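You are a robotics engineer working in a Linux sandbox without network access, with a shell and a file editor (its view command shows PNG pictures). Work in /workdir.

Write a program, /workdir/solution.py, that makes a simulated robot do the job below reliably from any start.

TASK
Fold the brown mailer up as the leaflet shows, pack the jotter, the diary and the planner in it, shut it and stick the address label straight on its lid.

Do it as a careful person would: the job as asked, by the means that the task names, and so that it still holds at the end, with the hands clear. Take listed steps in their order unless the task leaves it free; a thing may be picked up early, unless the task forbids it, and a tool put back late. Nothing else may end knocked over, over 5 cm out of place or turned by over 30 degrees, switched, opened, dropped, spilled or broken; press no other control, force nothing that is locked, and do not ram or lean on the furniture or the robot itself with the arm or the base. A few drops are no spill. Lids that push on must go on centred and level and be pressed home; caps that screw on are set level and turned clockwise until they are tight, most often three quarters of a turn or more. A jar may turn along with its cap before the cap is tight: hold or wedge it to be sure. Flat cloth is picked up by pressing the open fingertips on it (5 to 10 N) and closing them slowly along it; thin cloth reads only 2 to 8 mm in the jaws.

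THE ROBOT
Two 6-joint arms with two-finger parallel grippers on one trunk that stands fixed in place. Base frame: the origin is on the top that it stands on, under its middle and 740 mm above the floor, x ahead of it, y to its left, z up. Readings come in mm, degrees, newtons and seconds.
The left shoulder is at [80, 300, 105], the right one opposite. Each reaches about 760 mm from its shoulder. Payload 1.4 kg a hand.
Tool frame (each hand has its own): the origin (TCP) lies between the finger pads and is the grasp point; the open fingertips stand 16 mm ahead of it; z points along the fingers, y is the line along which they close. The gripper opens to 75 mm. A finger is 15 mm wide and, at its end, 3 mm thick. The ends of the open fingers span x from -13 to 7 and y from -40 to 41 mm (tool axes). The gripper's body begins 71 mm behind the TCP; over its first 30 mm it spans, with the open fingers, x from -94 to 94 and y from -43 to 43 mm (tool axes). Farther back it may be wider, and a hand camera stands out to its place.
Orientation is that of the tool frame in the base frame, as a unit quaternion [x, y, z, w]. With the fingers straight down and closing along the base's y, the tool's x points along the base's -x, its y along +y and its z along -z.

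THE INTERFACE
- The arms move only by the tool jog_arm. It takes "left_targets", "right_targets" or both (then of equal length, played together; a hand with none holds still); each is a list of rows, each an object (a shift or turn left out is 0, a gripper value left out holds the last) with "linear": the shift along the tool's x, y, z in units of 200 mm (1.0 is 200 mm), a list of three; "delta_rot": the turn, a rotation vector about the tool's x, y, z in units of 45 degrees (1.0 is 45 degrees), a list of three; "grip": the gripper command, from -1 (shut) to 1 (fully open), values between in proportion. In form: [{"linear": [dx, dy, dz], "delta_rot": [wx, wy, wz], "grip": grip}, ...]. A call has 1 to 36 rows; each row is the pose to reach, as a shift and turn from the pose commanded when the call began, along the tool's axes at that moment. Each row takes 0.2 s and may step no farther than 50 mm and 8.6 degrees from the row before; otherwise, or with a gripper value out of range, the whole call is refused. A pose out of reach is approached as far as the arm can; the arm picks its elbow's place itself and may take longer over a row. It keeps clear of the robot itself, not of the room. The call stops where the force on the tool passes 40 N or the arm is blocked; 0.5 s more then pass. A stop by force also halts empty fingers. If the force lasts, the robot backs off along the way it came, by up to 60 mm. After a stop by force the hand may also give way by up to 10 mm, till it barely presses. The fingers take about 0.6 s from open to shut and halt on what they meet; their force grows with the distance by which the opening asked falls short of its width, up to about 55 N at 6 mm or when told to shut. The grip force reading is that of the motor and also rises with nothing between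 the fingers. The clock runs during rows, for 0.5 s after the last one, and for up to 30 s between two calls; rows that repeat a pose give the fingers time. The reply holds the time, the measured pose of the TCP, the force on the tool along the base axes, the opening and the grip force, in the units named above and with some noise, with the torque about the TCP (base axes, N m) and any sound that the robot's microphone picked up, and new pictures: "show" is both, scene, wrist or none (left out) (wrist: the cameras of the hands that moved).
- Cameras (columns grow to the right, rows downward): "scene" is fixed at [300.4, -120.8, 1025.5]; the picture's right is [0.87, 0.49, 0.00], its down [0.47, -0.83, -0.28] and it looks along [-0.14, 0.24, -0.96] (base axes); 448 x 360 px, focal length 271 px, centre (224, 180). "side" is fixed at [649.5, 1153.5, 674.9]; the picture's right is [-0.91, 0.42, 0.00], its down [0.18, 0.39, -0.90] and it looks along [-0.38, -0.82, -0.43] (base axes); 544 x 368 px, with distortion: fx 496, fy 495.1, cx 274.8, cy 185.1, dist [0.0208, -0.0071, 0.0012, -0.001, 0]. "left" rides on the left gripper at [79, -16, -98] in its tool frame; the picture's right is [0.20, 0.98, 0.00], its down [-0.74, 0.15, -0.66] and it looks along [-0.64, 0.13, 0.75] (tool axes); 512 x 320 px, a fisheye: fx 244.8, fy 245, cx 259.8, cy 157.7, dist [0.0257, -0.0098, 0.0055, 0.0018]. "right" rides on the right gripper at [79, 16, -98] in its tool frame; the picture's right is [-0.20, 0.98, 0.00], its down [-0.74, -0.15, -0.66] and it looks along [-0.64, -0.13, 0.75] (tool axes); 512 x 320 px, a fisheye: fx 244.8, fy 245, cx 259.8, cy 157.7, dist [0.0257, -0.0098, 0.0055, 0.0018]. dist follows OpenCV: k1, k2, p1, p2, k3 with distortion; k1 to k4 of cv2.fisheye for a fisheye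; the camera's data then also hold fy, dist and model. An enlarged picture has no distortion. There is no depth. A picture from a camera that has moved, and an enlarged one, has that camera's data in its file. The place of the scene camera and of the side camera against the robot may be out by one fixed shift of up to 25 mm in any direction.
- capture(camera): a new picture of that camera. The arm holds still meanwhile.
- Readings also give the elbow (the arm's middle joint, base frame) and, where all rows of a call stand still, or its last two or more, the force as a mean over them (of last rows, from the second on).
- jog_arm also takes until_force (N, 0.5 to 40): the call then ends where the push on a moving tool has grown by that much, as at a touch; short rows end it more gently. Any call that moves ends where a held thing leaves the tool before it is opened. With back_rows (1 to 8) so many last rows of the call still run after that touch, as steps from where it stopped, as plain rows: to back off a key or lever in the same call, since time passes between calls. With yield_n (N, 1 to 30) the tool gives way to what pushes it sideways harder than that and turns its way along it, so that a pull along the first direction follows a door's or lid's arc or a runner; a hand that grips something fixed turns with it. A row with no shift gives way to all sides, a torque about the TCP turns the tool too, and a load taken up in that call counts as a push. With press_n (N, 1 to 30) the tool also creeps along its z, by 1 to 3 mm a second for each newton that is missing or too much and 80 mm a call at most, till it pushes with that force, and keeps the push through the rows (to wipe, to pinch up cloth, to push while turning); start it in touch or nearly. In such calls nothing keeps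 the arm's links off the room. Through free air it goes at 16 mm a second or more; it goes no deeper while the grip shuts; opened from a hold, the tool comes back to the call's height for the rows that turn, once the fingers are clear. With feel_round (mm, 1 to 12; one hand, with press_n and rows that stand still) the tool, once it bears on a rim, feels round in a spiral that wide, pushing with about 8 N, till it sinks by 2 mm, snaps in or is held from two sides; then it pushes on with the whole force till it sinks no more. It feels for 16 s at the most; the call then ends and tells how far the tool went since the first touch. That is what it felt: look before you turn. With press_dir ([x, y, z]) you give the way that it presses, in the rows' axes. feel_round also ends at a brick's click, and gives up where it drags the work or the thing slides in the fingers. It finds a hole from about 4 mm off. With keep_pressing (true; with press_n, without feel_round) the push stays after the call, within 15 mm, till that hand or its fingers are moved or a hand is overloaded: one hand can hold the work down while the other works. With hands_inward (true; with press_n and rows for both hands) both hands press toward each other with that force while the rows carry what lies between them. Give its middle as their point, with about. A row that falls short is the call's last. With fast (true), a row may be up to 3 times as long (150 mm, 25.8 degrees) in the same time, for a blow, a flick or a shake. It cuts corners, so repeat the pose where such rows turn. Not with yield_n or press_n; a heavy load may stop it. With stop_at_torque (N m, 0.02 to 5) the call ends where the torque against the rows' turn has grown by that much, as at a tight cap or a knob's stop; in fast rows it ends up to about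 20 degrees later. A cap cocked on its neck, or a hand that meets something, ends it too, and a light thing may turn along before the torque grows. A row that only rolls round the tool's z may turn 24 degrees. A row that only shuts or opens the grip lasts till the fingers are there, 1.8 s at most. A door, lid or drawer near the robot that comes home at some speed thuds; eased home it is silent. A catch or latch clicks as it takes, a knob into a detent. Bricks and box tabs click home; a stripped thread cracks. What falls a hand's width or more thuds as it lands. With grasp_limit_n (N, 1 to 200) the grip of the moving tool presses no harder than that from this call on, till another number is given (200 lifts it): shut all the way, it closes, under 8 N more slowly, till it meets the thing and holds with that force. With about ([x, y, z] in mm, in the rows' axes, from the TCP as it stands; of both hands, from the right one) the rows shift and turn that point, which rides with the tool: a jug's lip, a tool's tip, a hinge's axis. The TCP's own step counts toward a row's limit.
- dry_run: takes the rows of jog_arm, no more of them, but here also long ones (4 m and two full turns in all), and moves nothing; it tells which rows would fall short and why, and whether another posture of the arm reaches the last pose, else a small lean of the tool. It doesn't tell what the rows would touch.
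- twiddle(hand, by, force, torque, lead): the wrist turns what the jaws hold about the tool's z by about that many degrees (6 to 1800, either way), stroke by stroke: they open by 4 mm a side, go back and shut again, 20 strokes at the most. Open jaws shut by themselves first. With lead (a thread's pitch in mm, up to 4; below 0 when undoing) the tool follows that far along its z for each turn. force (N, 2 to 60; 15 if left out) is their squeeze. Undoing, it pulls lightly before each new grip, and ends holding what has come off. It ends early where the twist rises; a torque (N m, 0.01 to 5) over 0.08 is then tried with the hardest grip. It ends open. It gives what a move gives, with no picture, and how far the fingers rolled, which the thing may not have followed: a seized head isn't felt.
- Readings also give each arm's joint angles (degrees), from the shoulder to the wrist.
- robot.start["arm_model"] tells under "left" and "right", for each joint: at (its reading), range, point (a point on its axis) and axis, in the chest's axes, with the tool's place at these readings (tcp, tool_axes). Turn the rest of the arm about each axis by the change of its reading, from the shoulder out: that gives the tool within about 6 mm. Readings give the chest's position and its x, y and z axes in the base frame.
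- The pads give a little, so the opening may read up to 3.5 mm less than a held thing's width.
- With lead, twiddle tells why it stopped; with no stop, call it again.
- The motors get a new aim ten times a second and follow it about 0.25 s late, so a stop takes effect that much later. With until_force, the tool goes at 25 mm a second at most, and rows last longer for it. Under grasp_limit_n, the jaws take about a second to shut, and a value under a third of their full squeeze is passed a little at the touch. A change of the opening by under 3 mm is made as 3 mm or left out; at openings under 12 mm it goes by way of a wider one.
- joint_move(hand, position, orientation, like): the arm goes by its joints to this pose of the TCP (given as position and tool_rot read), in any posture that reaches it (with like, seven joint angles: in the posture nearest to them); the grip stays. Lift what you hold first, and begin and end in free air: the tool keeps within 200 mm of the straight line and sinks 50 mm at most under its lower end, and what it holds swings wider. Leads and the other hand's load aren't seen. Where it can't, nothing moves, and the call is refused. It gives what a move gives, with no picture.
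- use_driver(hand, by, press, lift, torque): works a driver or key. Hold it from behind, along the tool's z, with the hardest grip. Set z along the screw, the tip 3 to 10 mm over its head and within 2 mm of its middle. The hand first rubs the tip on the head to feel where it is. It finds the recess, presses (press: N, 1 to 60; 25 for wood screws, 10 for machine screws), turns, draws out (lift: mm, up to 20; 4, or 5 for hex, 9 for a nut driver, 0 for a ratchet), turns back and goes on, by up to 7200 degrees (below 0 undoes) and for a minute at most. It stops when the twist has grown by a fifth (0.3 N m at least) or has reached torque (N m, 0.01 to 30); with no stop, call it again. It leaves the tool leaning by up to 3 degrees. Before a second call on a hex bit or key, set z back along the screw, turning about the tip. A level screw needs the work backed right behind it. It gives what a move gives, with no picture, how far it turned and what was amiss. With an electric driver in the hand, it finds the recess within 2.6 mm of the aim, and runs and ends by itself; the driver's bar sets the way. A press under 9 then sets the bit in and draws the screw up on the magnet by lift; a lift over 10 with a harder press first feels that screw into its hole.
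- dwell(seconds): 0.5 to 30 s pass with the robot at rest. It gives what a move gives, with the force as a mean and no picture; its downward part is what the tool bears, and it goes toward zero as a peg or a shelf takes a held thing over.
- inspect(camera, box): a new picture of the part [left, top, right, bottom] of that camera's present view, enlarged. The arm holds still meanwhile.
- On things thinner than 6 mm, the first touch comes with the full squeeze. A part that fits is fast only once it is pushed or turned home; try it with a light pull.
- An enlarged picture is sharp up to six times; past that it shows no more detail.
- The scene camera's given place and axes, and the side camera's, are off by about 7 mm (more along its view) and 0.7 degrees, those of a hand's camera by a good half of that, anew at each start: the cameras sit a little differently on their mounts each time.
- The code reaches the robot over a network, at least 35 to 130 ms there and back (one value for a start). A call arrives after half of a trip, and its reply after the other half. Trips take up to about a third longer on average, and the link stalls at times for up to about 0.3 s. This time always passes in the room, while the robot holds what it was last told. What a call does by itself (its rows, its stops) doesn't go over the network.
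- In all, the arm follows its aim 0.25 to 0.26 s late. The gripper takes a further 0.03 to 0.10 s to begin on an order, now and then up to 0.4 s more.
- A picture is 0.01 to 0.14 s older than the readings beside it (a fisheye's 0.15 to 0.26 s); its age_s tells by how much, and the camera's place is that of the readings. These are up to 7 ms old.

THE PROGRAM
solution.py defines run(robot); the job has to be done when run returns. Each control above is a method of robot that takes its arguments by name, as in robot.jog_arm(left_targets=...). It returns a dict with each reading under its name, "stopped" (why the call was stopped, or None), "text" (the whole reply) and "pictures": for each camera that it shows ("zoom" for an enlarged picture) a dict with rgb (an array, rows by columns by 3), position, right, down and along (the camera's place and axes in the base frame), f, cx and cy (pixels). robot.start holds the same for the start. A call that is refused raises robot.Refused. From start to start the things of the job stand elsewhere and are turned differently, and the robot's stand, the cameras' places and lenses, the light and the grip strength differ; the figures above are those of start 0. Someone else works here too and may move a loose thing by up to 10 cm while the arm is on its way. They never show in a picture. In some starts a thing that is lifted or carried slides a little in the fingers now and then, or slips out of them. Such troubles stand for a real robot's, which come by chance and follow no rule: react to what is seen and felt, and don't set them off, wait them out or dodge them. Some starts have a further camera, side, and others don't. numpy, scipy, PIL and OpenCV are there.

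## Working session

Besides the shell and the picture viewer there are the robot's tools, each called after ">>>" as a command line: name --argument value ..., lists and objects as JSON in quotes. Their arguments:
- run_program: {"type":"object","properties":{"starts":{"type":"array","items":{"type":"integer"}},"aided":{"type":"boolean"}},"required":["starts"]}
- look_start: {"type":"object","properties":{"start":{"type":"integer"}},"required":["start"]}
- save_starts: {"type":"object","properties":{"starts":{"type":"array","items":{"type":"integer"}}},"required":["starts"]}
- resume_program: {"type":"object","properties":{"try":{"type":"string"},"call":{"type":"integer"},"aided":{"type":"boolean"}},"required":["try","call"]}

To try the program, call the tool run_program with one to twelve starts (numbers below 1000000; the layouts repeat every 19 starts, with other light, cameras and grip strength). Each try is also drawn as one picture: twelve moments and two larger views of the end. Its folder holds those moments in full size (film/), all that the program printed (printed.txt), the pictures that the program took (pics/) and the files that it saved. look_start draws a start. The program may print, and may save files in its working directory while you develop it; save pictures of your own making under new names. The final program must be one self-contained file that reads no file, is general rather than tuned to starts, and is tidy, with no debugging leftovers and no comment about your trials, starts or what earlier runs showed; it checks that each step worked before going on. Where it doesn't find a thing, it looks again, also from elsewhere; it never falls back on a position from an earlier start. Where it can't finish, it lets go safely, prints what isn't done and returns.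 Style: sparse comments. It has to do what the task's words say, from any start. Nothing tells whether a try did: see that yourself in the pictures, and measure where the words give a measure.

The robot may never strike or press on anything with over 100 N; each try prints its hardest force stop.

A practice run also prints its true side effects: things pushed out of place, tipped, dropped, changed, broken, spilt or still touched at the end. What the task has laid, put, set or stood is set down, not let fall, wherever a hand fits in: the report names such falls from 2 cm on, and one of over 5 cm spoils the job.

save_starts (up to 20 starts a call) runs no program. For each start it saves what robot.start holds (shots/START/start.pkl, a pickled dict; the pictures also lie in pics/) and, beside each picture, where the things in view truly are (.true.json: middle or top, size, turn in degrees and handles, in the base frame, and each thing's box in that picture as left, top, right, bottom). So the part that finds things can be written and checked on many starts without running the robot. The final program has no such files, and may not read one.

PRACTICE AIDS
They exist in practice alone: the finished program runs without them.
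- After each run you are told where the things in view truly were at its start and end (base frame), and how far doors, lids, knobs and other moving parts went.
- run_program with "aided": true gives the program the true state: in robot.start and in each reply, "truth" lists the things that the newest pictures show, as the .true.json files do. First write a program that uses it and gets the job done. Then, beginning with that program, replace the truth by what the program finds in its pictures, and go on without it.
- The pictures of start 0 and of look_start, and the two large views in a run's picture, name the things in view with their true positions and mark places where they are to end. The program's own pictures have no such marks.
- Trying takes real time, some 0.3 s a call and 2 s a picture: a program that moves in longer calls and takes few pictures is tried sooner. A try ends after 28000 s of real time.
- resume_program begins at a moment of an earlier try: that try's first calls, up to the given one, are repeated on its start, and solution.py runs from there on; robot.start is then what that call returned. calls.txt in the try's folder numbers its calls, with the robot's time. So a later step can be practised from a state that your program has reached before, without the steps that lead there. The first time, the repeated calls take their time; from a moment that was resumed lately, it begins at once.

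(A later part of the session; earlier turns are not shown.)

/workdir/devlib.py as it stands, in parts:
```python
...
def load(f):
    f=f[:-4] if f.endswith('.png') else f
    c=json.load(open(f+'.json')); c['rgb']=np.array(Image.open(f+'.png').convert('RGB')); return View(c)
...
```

```bash
cd /workdir && sed -n '8,42p' runs/046_start1/log.txt | cut -c1-260; cat > /tmp/a.py <<'E'
import pickle,numpy as np
log=pickle.load(open('runs/046_start1/log.pkl','rb'))
for i in range(8,19):
    n,kw,r=log[i]
    d={t['name']:t for t in r.get('truth',[])}
    print(i+276,n,r.get('right_joint angles'),d.get('brown mailer',{}).get('centre'),d.get('jotter',{}).get('centre'))
E
python3 - < /tmp/a.py
```

```text
[284] r 750.6 [341, -478, 73] e [1, -1, -1] 0 F [2, -1, 2] o 74.6 
[285] r 752.0 [341, -479, 20] e [0, -1, 1] 0 F [0, 0, 2] o 74.6 
[286] r 753.6 [341, -478, 20] e [0, -1, 1] 0 F [-2, 0, 0] o 53.0 
[287] r 761.4 [227, -75, 113] e [-43, -226, -1] 46 F [-2, -4, -2] o 53.0 
[288] r 765.4 [271, 153, 112] e [2, 2, -2] 0 F [-1, -5, -3] o 53.0 
[289] r 766.3 [269, 150, 112] e [-1, -1, -2] 0 F [2, 5, 1] o 53.0 
[290] r 767.3 [269, 151, 116] e [-1, 0, 2] 0 F [-2, -5, -2] o 53.0 
[291] r 768.2 [269, 150, 112] e [0, -1, -2] 0 F [2, 6, 2] o 53.0 
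[292] r 770.8 [276, 166, 22] e [6, 15, -1] 8 F [1, 3, 8] o 53.0 
[293] r 771.8 [276, 165, 21] e [6, 14, -2] 8 F [1, 2, 9] o 61.0 
[294] r 773.7 [270, 151, 113] e [0, 0, -1] 1 F [2, 6, 2] o 61.0 
[294] #### stage 19 pack['diary', 1]
[295] r 781.8 [499, -271, 191] e [-1, -1, 1] 0 F [2, 0, 0] o 61.0 
[296] # look 297 was (271,151,0) 169 t0,0 is (273,190,0) 175 t-0,-0 fe-=90 i-=101 t-=78 f=90 b=88 o-=90 be-=90 l=-5
[298] r 783.0 [499, -271, 192] e [-1, -1, 2] 0 F [-1, 0, -2] o 74.9 
[299] r 785.4 [344, -393, 72] e [2, 2, -2] 0 F [1, 0, 0] o 74.9 
[300] r 786.3 [341, -394, 74] e [-1, 1, 0] 0 F [-1, 0, 0] o 74.9 
[301] r 787.7 [339, -394, 21] e [-3, 0, 2] 0 F [1, 0, 2] o 74.9 
[302] r 789.2 [339, -394, 21] e [-3, 0, 2] 0 F [2, -1, 3] o 53.0 
[303] r 796.9 [233, -8, 115] e [-40, -198, 1] 44 F [-1, -3, -2] o 53.0 
[304] r 800.5 [272, 188, 115] e [0, -2, 1] 1 F [-2, -7, -2] o 53.0 
[305] r 801.4 [271, 188, 115] e [-1, -1, 1] 0 F [0, 0, 0] o 53.0 
[306] r 802.4 [272, 190, 114] e [0, 0, 0] 0 F [0, -1, 0] o 53.0 
[307] ! 803.3 [270, 185, 100] e [-2, -5, 61] 19 F [1, 1, 0] o 53.0 {'right hand out of re': "row 2 (row 2: the arm can't take that pose from this posture; short by 11.0 mm and 3.0 deg"}
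[308] r 804.6 [270, 184, 102] e [0, 0, 2] 0 F [-1, -1, 0] o 61.0 
[309] r 805.6 [272, 189, 115] e [0, -1, 1] 0 F [0, 0, 0] o 61.0 
[309] #### stage 20 pack['planner', 2]
[310] r 814.0 [499, -269, 187] e [-1, 1, -3] 0 F [-1, 1, 0] o 61.0 
[311] r 814.9 [500, -270, 192] e [0, 0, 2] 0 F [-2, 0, -1] o 61.0 
[312] # look 313 was (273,190,0) 175 t-0,-0 is (273,190,0) 175 t-0,-0 fe-=90 i-=101 t-=78 f=90 b=88 o-=90 be-=90 l=-5
[314] r 816.0 [500, -270, 192] e [0, 0, 2] 0 F [0, 0, -1] o 74.9 
[315] r 818.8 [340, -309, 76] e [-1, -1, 2] 0 F [4, 0, 0] o 74.9 
[316] r 819.8 [341, -309, 74] e [0, -1, 0] 0 F [-3, 0, -1] o 74.9 
[317] r 821.1 [342, -309, 19] e [0, -1, 0] 0 F [0, 1, 1] o 74.9 
[318] r 822.6 [342, -309, 18] e [0, -1, -1] 0 F [0, 0, 1] o 53.0 
284 jog_arm [-30.8, 22.2, 0.0, 89.6, 66.4, 89.2, -26.5] [272.0, 143.0, 2.0] [336.0, -486.0, 8.0]
285 jog_arm [-30.9, 25.0, 0.0, 98.0, 55.2, 89.2, -26.6] [272.0, 143.0, 2.0] [336.0, -486.0, 8.0]
286 jog_arm [-30.8, 24.9, 0.0, 98.1, 55.1, 89.2, -26.5] [272.0, 143.0, 2.0] [335.0, -484.0, 8.0]
287 jog_arm [49.9, 6.2, 0.0, 100.0, 69.6, 88.3, 19.7] [272.0, 143.0, 2.0] [222.0, -86.0, 102.0]
288 jog_arm [65.8, 51.2, 0.0, 31.8, 79.0, 88.8, -8.4] [274.0, 181.0, 2.0] [273.0, 140.0, 99.0]
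289 jog_arm [66.0, 50.1, 0.0, 34.0, 78.3, 88.8, -8.6] [274.0, 181.0, 2.0] [270.0, 138.0, 98.0]
290 jog_arm [66.0, 50.5, 0.0, 32.2, 79.2, 88.8, -8.6] [274.0, 181.0, 2.0] [271.0, 139.0, 103.0]
291 jog_arm [65.9, 50.2, 0.0, 33.8, 78.3, 88.8, -8.6] [274.0, 181.0, 2.0] [270.0, 138.0, 97.0]
292 jog_arm [65.9, 67.7, 0.0, 21.0, 80.8, 88.2, -9.0] [275.0, 181.0, 2.0] [274.0, 150.0, 11.0]
293 jog_arm [65.9, 66.8, 0.0, 23.1, 79.7, 88.1, -9.3] [275.0, 182.0, 2.0] [275.0, 150.0, 11.0]
294 jog_arm [65.8, 49.6, 0.0, 34.7, 77.5, 88.4, -9.0] [275.0, 182.0, 2.0] [275.0, 150.0, 11.0]
```

```bash
cd /workdir; ls; wc -l src/*
```

```text
__pycache__
d1.py
d2.py
d2lib.py
d3.py
d4.py
d5.py
design.py
devlib.py
dz.py
exp
last.sh
lg.sh
mk.py
mk0.sh
mk1.sh
mont.py
old
pics
runs
shots
solution.py
src
srch.py
start0
t_adj.py
t_cal.py
t_cal2.py
t_cal3.py
t_cal4.py
t_cal5.py
t_cal6.py
t_col.py
t_fit.py
t_grip.py
t_ik.py
t_kin.py
t_rect.py
t_route.py
t_vp.py
v
  191 src/arm.py
  224 src/arm0.py
  104 src/base.py
   57 src/camera.py
   73 src/clear.py
   46 src/dev.py
   38 src/dev1.py
  141 src/dev2.py
   91 src/eyes.py
  128 src/fit.py
  445 src/job.py
   62 src/kin.py
   91 src/mailer.py
    1 src/model.py
   43 src/oldkin.py
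   54 src/solids.py
 1789 total
```

```bash
cd /workdir; cat src/job.py
```

```text
SIGN = {1: '+', -1: '-'}


def panel(M, name, **folds):
    return panel_poses(M, folds)[name]


def level(M):
    return flat_pose(*M[:2, 3], yaw_of(M))


class Job(Rig):
    def __init__(self, robot):
        super().__init__(robot)
        self.M, self.folds, self.edge, self.books, self.held = None, {}, None, {}, None

    def solids(self):
        I, edge = np.eye(4), self.edge or 420
        out = [block(I, (-400, edge), (-900, 900), -40, 0), post((0, 0), 45, 1500), block(I, (-400, -70), (-900, 900), 0, 400),
               block(I, (70, edge - 150), (-900, -400), 0, 210), block(I, (-400, edge), (-900, -170), 0, 35),
               block(I, (-400, edge), (390, 900), 0, 80)]
        out += [block(T, (-27, 27), (-43, 43), 0, 16) for T in self.books.values()]
        if self.M is not None:
            out += [prism(T, PANELS[name][3], 0, CARD) for name, T in panel_poses(self.M, self.folds).items()]
        return out

    def rest(self, arm):
        G = pose((470, 540, 190), toward(30, 35)) if arm is self.left else pose((500, -270, 190), toward(4, 35))
        if gap(arm.T, G)[0] > 25:
            arm.travel(G)

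    def wait(self, seconds):
        self.call('dwell', seconds=seconds)

    def survey(self):
        """Finds the blank, then learns from it how far the arms and cameras are out."""
        eyes = self.eyes
        self.rest(self.left)
        self.find_blank()
        view = eyes.scene(apply(self.M, [(x, y, 0) for x in (-297, 124) for y in (-236, 236)]), 10)
        M = self.M
        scene = refine(view, lambda u: (nudged(view.T, u * SCENE_ERRORS), M, {}), np.zeros(6), (12, 8, 4, 3))[1]
        sights, u = [], np.zeros(43)
        for arm in self.arms:
            for G in eyes.viewpoints(arm, M, 8):
                try:
                    arm.travel(G)
                except Trouble:
                    continue
                seen = eyes.hand(arm)

                def state(v):
                    return nudged(seen.T, v * (15, 15, 15, 4, 4, 4)), M, {}

                edges = refine(seen, state, align(seen, state, 6))[1]
                if edges.good > max(70, 0.7 * edges.expected):
                    sights.append(edges)
            self.rest(arm)
        u, self.M = eyes.adjust(M, scene, sights, u)
        for arm in self.arms:
            arm.goal = arm.T
        for e in sights:
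            e.view.T = eyes.camera(e.view.arm, e.view.q)
        self.edge = eyes.table_edge([e.view for e in sights])
        self.note('calibration', len(sights), u[:34].reshape(2, -1) * ARM_ERRORS, self.edge)

    def find_blank(self):
        view = self.eyes.scene()
        best = None
        for yaw in (-25, 0, 25):
            def state(u):
                return view.T, flat_pose(*(vec(230, 170, yaw) + u * (80, 80, 20))), {}
            u, edges = refine(view, state, align(view, state, 3, (10, 4)), (6, 4))
            if best is None or edges.good > best[0]:
                best = edges.good, state(u)[1]
        self.M = best[1]

    def book_grasp(self, arm, T):
        """The better of the two ways to take a book across its width."""
        grasps = [T @ pose((0, 0, 19), toward(az, 0)) for az in (90, -90)]
        return max(grasps, key=lambda G: arm.solve(G)[1] - abs(arm.solve(G)[0][5]) / 10)

    def carry_book(self, arm, name, target, height, via=()):
        G = self.book_grasp(arm, self.books[name])
        hold = inv(self.books[name]) @ G
        arm.travel(arm.eased(shift(G, (0, 0, 55))), 75)
        arm.line(G)
        arm.grip(0)
        end = max((target @ flat_pose(0, 0, a) @ hold for a in (0, 180)), key=lambda P: arm.solve(P)[1])
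        above = [shift(G, (0, 0, height + 19 - G[2, 3])), shift(end, (0, 0, height + 19 - end[2, 3]))]
        turn = (arm.solve(above[1])[0] - arm.solve(above[0])[0]) @ (arm.kin.sign[0], 0, 0, 0, 0, arm.kin.sign[2])
        spots = [above[0][:2, 3], *via, above[1][:2, 3]]
        path = [arm.eased(pose((*p, height + 19), rot(EZ, turn * i / (len(spots) - 1)) @ G[:3, :3])) for i, p in enumerate(spots)]
        del self.books[name]
        arm.line(*path, hold=1)
        arm.settle()
        arm.line(end, step=10)
        self.books[name] = target
        arm.grip(61)
        arm.line(path[-1])

    def clear_table(self):
        self.find_books()
        spots = [flat_pose(self.edge - 55, y, 90) for y in (-480, -395, -310)]
        for name, T in list(self.books.items()):
            if apply(T, [(x, y, 0) for x in (-27, 27) for y in (-43, 43)])[:, 1].max() > -190:
                self.carry_book(self.right, name, spots.pop(0), 45)
        self.rest(self.right)

    def stroke(self, arm, path, width, force):
        """Moves the fingertips along the table, pressing."""
        arm.travel(arm.eased(shift(path[0], (0, 0, 30))), width)
        arm.line(path[0], step=10)
        arm.follow([path[0]] * 5 + stepped(path, 8, 3), hold=2, press_n=force)
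        arm.told = arm.shown
        arm.line(arm.eased(shift(arm.T, (0, 0, 35))))

    def slide_blank(self):
        """Turns the flat blank by its edge and draws it forward until the front wall juts over the table's edge."""
        for _ in range(16):
            self.look()
            M, turn = self.M, wrap(-22 - yaw_of(self.M))
            side = -np.sign(turn)
            if abs(turn) > 5:
                way = vec(self.edge - 25 - apply(M, (68, -205, 0))[0], 150 - M[1, 3], 0)
            else:
                way = vec(self.edge + 34, 37, 0) - apply(M, (124, -72, 0))
            if abs(turn) > 5 and -15 < way[0] < 60 and abs(way[1]) < 80:
                path, turn = [pose(apply(M, (side * 68, -205, 17)), toward(60, 0))], np.clip(turn, -24, 24)
                for t in np.linspace(0, 1, 8):
                    path.append(shift(path[-1], -side * (16 + abs(turn) / 0.18) / 8 * rot(EZ, t * turn) @ M[:3, 0]))
                self.rest(self.left)
                self.stroke(self.right, path, 0, 2)
                self.rest(self.right)
            elif abs(way[0]) > 5 or abs(way[1]) > 20:
                way[1] *= abs(way[1]) > 12
                far = np.linalg.norm(way)
                G = pose(apply(M, (-15, 0, CARD + 17)), toward(0, 0, 90))
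                self.stroke(self.left, [G, shift(G, way / far * (min(1.15 * far, 120) + min(19, 10 + far)))], 75, 11)
            else:
                return self.rest(self.left)
        raise Trouble('the blank does not follow the fingers')

    def raise_front(self):
        arm, M = self.right, self.M
        hold = pose((112, -72, CARD / 2), aim(rot(EZ, 133) @ EX, y=EZ))

        def at(a):
            return shift(panel(M, 'front', front=a) @ hold, (0, 0, min(4, a / 15)))

        arm.travel(at(25) @ pose((0, 0, -45)), 75)
        arm.line(at(25), step=10)
        if arm.grip(0) < 1:
            raise Trouble('the front wall is not between the fingers')
        arm.follow([at(a) for a in range(30, 121, 5)], hold=15)
        arm.follow([at(a) for a in range(115, 69, -5)])
        arm.grip(50)
        arm.withdraw()
        self.folds['front'] = 63
        self.rest(arm)

    def take_front(self, y, lean, angle):
        """The left hand takes the front wall from above; self.held is its pose on that wall."""
        arm, M = self.left, level(self.M)
        self.held = pose((104, y, CARD / 2), aim(rot(EZ, 180 + np.sign(y) * lean) @ EX, x=np.sign(y) * EY))
        G = panel(M, 'front', front=angle) @ self.held
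        slack = (panel(M, 'front', **self.folds) @ self.held - G)[:3, 3] * (1, 1, 0)
        G = shift(G, slack)
        arm.travel(arm.eased(G @ pose((0, 0, -55))), 60)
        arm.line(G, step=10)
        if arm.grip(0) < 1:
            raise Trouble('the front wall is not between the fingers')
        self.M, self.folds['front'] = shift(M, slack), angle

    def holder_pose(self, M, angle=None):
        return panel(M, 'front', front=self.folds['front'] if angle is None else angle) @ self.held

    def move_box(self, *goals, lift=2):
        path, hand = stepped([self.M, *goals], 10, 4), inv(self.M) @ self.left.goal
        self.left.follow([shift(M @ hand, (0, 0, lift)) for M in path] + [path[-1] @ hand], hold=1)
        self.M = goals[-1]

    def let_go(self):
        self.left.grip(50)
        self.left.withdraw(55)
        self.held = None

    def set_front(self):
        self.look('front')
        self.take_front(45, 12, 80)
        self.move_box(flat_pose(352, 138, 0))
        self.left.follow([shift(self.holder_pose(self.M, a), (0, 0, 2)) for a in range(85, 156, 5)])
        self.wait(25)
        self.left.follow([self.holder_pose(self.M, a) for a in range(150, 89, -5)])
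        self.folds['front'] = 90

    def raise_back(self):
        arm, M = self.right, self.M
        self.move_box(M @ hinge(vec(0, 236, 0), -EX, 20), lift=0)
        self.M, self.folds['front'] = self.M @ hinge(vec(59, 0, 0), EY, -6), 84
        self.look('front', tilted=True)
        hold = pose((-103, -133, CARD / 2), aim(rot(EZ, 67) @ EX, x=EX))
        G = panel(self.M, 'back ear-', **self.folds) @ hold
        arm.travel(G @ pose((0, 0, -40)), 55)
        arm.line(G, step=10)
        if arm.grip(0) < 1:
            raise Trouble('the back ear is not between the fingers')
        self.let_go()
        self.left.travel(pose((220, 720, 230), toward(70, 35)))

        def box(t, pitch):
            return M @ flat_pose(-72 * t, -6 - 12 * t, -12 * t) @ hinge(vec(59, 0, 0), EY, pitch)

        def at(a, t, pitch):
            return panel(box(t, pitch), 'back ear-', **{'back': a, 'back ear-': min(0, 0.7 * (122 - a))}) @ hold

        arm.line(at(0, 0, 34), step=8, turn=4)
        arm.follow([at(a, min(1, a / 70), np.interp(a, (0, 90), (34, 23))) for a in range(5, 163, 4)], hold=1)
        self.M, self.folds['back'] = box(1, 23), 152
        self.look('back', tilted=True)
        self.wait(30)
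        arm.follow([at(a, 1, np.interp(a, (90, 120), (6, 23))) for a in range(155, 89, -5)], hold=1)
        arm.grip(40)
        arm.withdraw()
        self.M, self.folds['back'] = box(1, 0), 85
        self.rest(arm)

    def hold_for(self, s):
        self.look('front', 'back', 'lid')
        self.rest(self.right)
        self.take_front(-s * 70, 15, 86)
        if s < 0:
            self.move_box(flat_pose(275, 145, 5))
        else:
            tip = hinge(vec(0, -100, 0), EX, 4)
            self.move_box(self.M @ tip, flat_pose(290, 110, -100) @ tip, flat_pose(305, 110, -150) @ tip,
                          flat_pose(275, 160, 168) @ tip, flat_pose(275, 160, 168))
        self.bear_down()

    def bear_down(self):
        self.left.settle()
        self.left.line(shift(self.left.goal, (0, 0, -2)))

    def regrip(self, angle):
        """The wall turns a little between the pads whenever they bear the box."""
        self.left.grip(30)
        self.look('front')
        self.M, self.folds['front'] = level(self.M), angle
        self.left.line(self.holder_pose(self.M))
        self.left.settle()
        self.left.grip(0)
        self.bear_down()

    def fold_ear(self, s, end):
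        arm, name = self.right, f'{end} ear{SIGN[s]}'
        self.look('back', 'lid')
        x, first, last = (-99, vec(80, 60, 70), vec(135, 50, 20)) if end == 'back' else (95, vec(95, 45, 0), vec(62, 50, -12))
        wall = self.folds[end]

        def at(a):
            az, lean, roll = first + (last - first) * max(a, 0) / 165
            folds = {name: a, end: np.interp(a, (90, 160), (wall, min(wall, 68) if end == 'back' and s < 0 else wall - 2))}
            p = apply(panel(self.M, name, **folds), (x, s * 136, -4))
            return tip_at(p, self.M[:3, :3] @ toward(-s * az, lean, -s * roll))

        arm.travel(at(-30) @ pose((0, 0, -50)), 0)
        arm.line(at(-30), step=10)
        arm.follow([at(a) for a in range(-22, 169, 10)])
        self.look(name)
        self.wait(20)
        arm.follow([at(a) for a in range(155, 49, -15)])
        arm.withdraw(70)
        self.folds[name] = 90
        self.look(name)

    def right_back(self, s):
        """Folding its ear has pushed the back wall outward: a push on the wing sets it upright again."""
        arm = self.right

        def at(a, off):
            p = apply(panel(self.M, 'back', back=a), (-190, s * 122, -off))
            return tip_at(p, self.M[:3, :3] @ (toward(70, 50, 45) if s < 0 else toward(-90, 62, 45)))

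        self.move_box(flat_pose(275, 145, 5) if s < 0 else flat_pose(275, 150, 170))
        self.look('back', 'lid')
        start = at(self.folds['back'] - 8, 9)
        arm.travel(start @ pose((0, 0, -45)), 0)
        arm.line(start, at(80, 3), at(97, 3), step=10, hold=3)
        self.look('back', 'lid')
        arm.line(at(76, 9), at(76, 9) @ pose((0, 0, -45)))
        self.folds['back'] = 86
        self.look('back', 'lid')
        if s < 0:
            self.rest(arm)
            self.move_box(flat_pose(265, 155, -30))
        self.regrip(90)

    def raise_flap(self, s):
        """The left hand tips the box so that the right fingers get under the side flap and lift it."""
        arm, M = self.right, flat_pose(275, 145, 5) if s < 0 else flat_pose(275, 160, 182)

        def at(u, z, lean):
            return M @ tip_at((0, s * (98 + u), z), rot(EX, -s * lean) @ aim(-EZ, x=s * EX))

        self.move_box(M, M @ hinge(vec(0, -s * (236 if s < 0 else 100), 0), s * EX, 11 if s < 0 else 14))
        self.look(tilted=True)
        arm.travel(at(170, 60, 58), 0)
        arm.line(at(165, 36, 58), at(100, 34, 58), step=10)
        self.move_box(M, lift=0)
        arc = [at(105 * math.cos(a), 105 * math.sin(a), 60 - 6 * a) for a in np.radians(range(23, 96, 6))]
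        arm.follow(arc, hold=15)
        arm.follow(arc[:1:-2] + [at(125, 80, 58)])
        self.folds['outer' + SIGN[s]] = 50
        self.look('outer' + SIGN[s])

    def roll_side(self, s):
        self.look('outer' + SIGN[s])
        arm, M, tag = self.right, level(self.M), SIGN[s]

        def at(u, z, lean, width):
            R = rot(EX, -s * lean) @ rot(EY, 30) @ aim(-EZ, x=EX)
            return M @ tip_at((6, s * (98 + u), z), R, (-2, -s * np.sign(R[1, 1]) * width / 2, 16))

        def rolled(phi):
            c, n = math.cos(math.radians(phi)), math.sin(math.radians(phi))
            inner = vec(-6.5 * phi / 180, 66.8) + 42 * vec(-n, c) + 1.5 * vec(c, n)
            span = inner - vec(1.5, np.interp(phi, (45, 90, 135, 180), (45, 42, 33, 24.8)))
            width = float(np.linalg.norm(span))
            return at(*inner, min(58, heading(span * (-1, 1))), width), width

        arc = [at(105 * math.cos(a), 105 * math.sin(a), 58 - 5 * a, 0) for a in np.radians(range(35, 96, 6))]
        arm.travel(arc[0], 0)
        arm.follow(arc, hold=1)
        self.folds['outer' + tag] = 88
        self.look('outer' + tag)
        widths = [10, 20, 30, 40, 50, 58, 58]
        arm.follow([at(-9, 104, 50 + w / 8, w) for w in widths], widths)
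        arm.follow(*map(list, zip(*(rolled(phi) for phi in range(20, 181, 5)))), hold=2)
        self.look('outer' + tag)
        arm.grip(0, hold=3)
        self.folds.update({'outer' + tag: 90, 'top' + tag: 90, 'inner' + tag: 90, 'front': 88, 'back': 88})
        arm.grip(40)
        arm.withdraw(70)
        self.let_go()
        self.look('back', 'lid')

    def pack(self, name, layer):
        self.rest(self.left)
        self.rest(self.right)
        self.look('back', 'lid')
        self.find_books()
        M = level(self.M)
        self.carry_book(self.right, name, M @ flat_pose(1, 0, 0, CARD + 16 * layer + 1), 95, [(225, -150), apply(M, (25, 70, 0))[:2]])

    def fold_tuck(self):
        arm = self.right
        self.rest(arm)
        self.look('front', 'back', 'lid')
        self.take_front(-70, 15, 88)
        self.move_box(flat_pose(275, 150, 152))
        self.bear_down()
        self.look('back', 'lid')

        def at(a, lid):
            K = crease_frame(self.M, {**self.folds, 'lid': lid}, 'tuck')
            return K @ pose(R=rot(EZ, a)) @ pose((38, 0, 73), rot(EY, -85) @ aim(-EX, y=EY))

        lid = self.folds['lid']
        arm.travel(at(0, lid) @ pose((0, 0, -45)), 50)
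        arm.line(at(0, lid), step=10)
        if arm.grip(0) < 1:
            raise Trouble('the tuck is not between the fingers')
        arm.follow([at(a, np.interp(a, (60, 130), (lid, -24))) for a in range(5, 131, 5)])
        self.look('tuck')
        self.wait(5)
        arm.follow([at(a, np.interp(a, (80, 130), (6, -24))) for a in range(125, 79, -5)])
        arm.grip(30)
        arm.withdraw(50)
        self.folds.update(tuck=76, lid=0)

    def squeeze(self, name, start, radius, station, tilt, flip, most):
        """One finger brings the panel round, the other backs the lid, until the two lie flat on each other."""
        arm = self.right
        self.look('back', 'lid', name)
        K = crease_frame(self.M, self.folds, name)

        def at(a):
            r = np.interp(a, (60, 170), radius)
            tip = rot(EZ, a) @ vec(r, -1.5, 0)
            span = tip + vec(np.interp(a, (45, 90, 135, 180), (22, 25, 32, r)), 1.5, 0)
            width, lean = min(float(np.linalg.norm(span)), 68), min(most, 90 - heading(span))
            R = rot(EZ, -lean) @ rot(EY, tilt) @ aim(-EX, y=flip * EY)
            return K @ tip_at(tip + station * EZ, R, (-2, flip * width / 2, 16)), width

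        def sweep(angles, **how):
            arm.follow(*map(list, zip(*map(at, angles))), **how)

        G, width = at(start)
        arm.travel(G @ pose((0, 0, -45)), width)
        arm.line(G, step=10)
        sweep(range(start, 66, 5), hold=1) if start < 30 else None
        self.look(name)
        sweep(range(max(start, 65), 176, 5), hold=2)
        arm.grip(0)
        self.look(name)
        self.wait(25)
        sweep(range(170, 69, -10), hold=1)
        arm.withdraw(60)
        self.folds[name] = 104
        self.look('back', 'lid', name)

    def set_tuck(self):
        self.squeeze('tuck', 55, (38, 36), 30, -32, 1, 50)

    def fold_wing(self, s):
        if s < 0:
            self.rest(self.right)
            self.let_go()
            self.look('front', 'back', 'lid')
            self.take_front(1, 5, 88)
            self.move_box(flat_pose(290, 140, 80), flat_pose(275, 150, 10))
            self.bear_down()
        self.squeeze('wing' + SIGN[s], -25, (47, 32), -s * 184, s * 3, s, 42 if s > 0 else 50)

    def steps(self):
        yield self.survey,
        yield self.clear_table,
        yield self.slide_blank,
        yield self.raise_front,
        yield self.set_front,
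        yield self.raise_back,
        for s in (-1, 1):
            yield self.hold_for, s
            yield self.fold_ear, s, 'back'
            yield self.fold_ear, s, 'front'
            yield self.raise_flap, s
            yield self.right_back, s
            yield self.roll_side, s
        for layer, name in enumerate(('jotter', 'diary', 'planner')):
            yield self.pack, name, layer
        yield self.fold_tuck,
        yield self.set_tuck,
        yield self.fold_wing, 1
        yield self.fold_wing, -1
```

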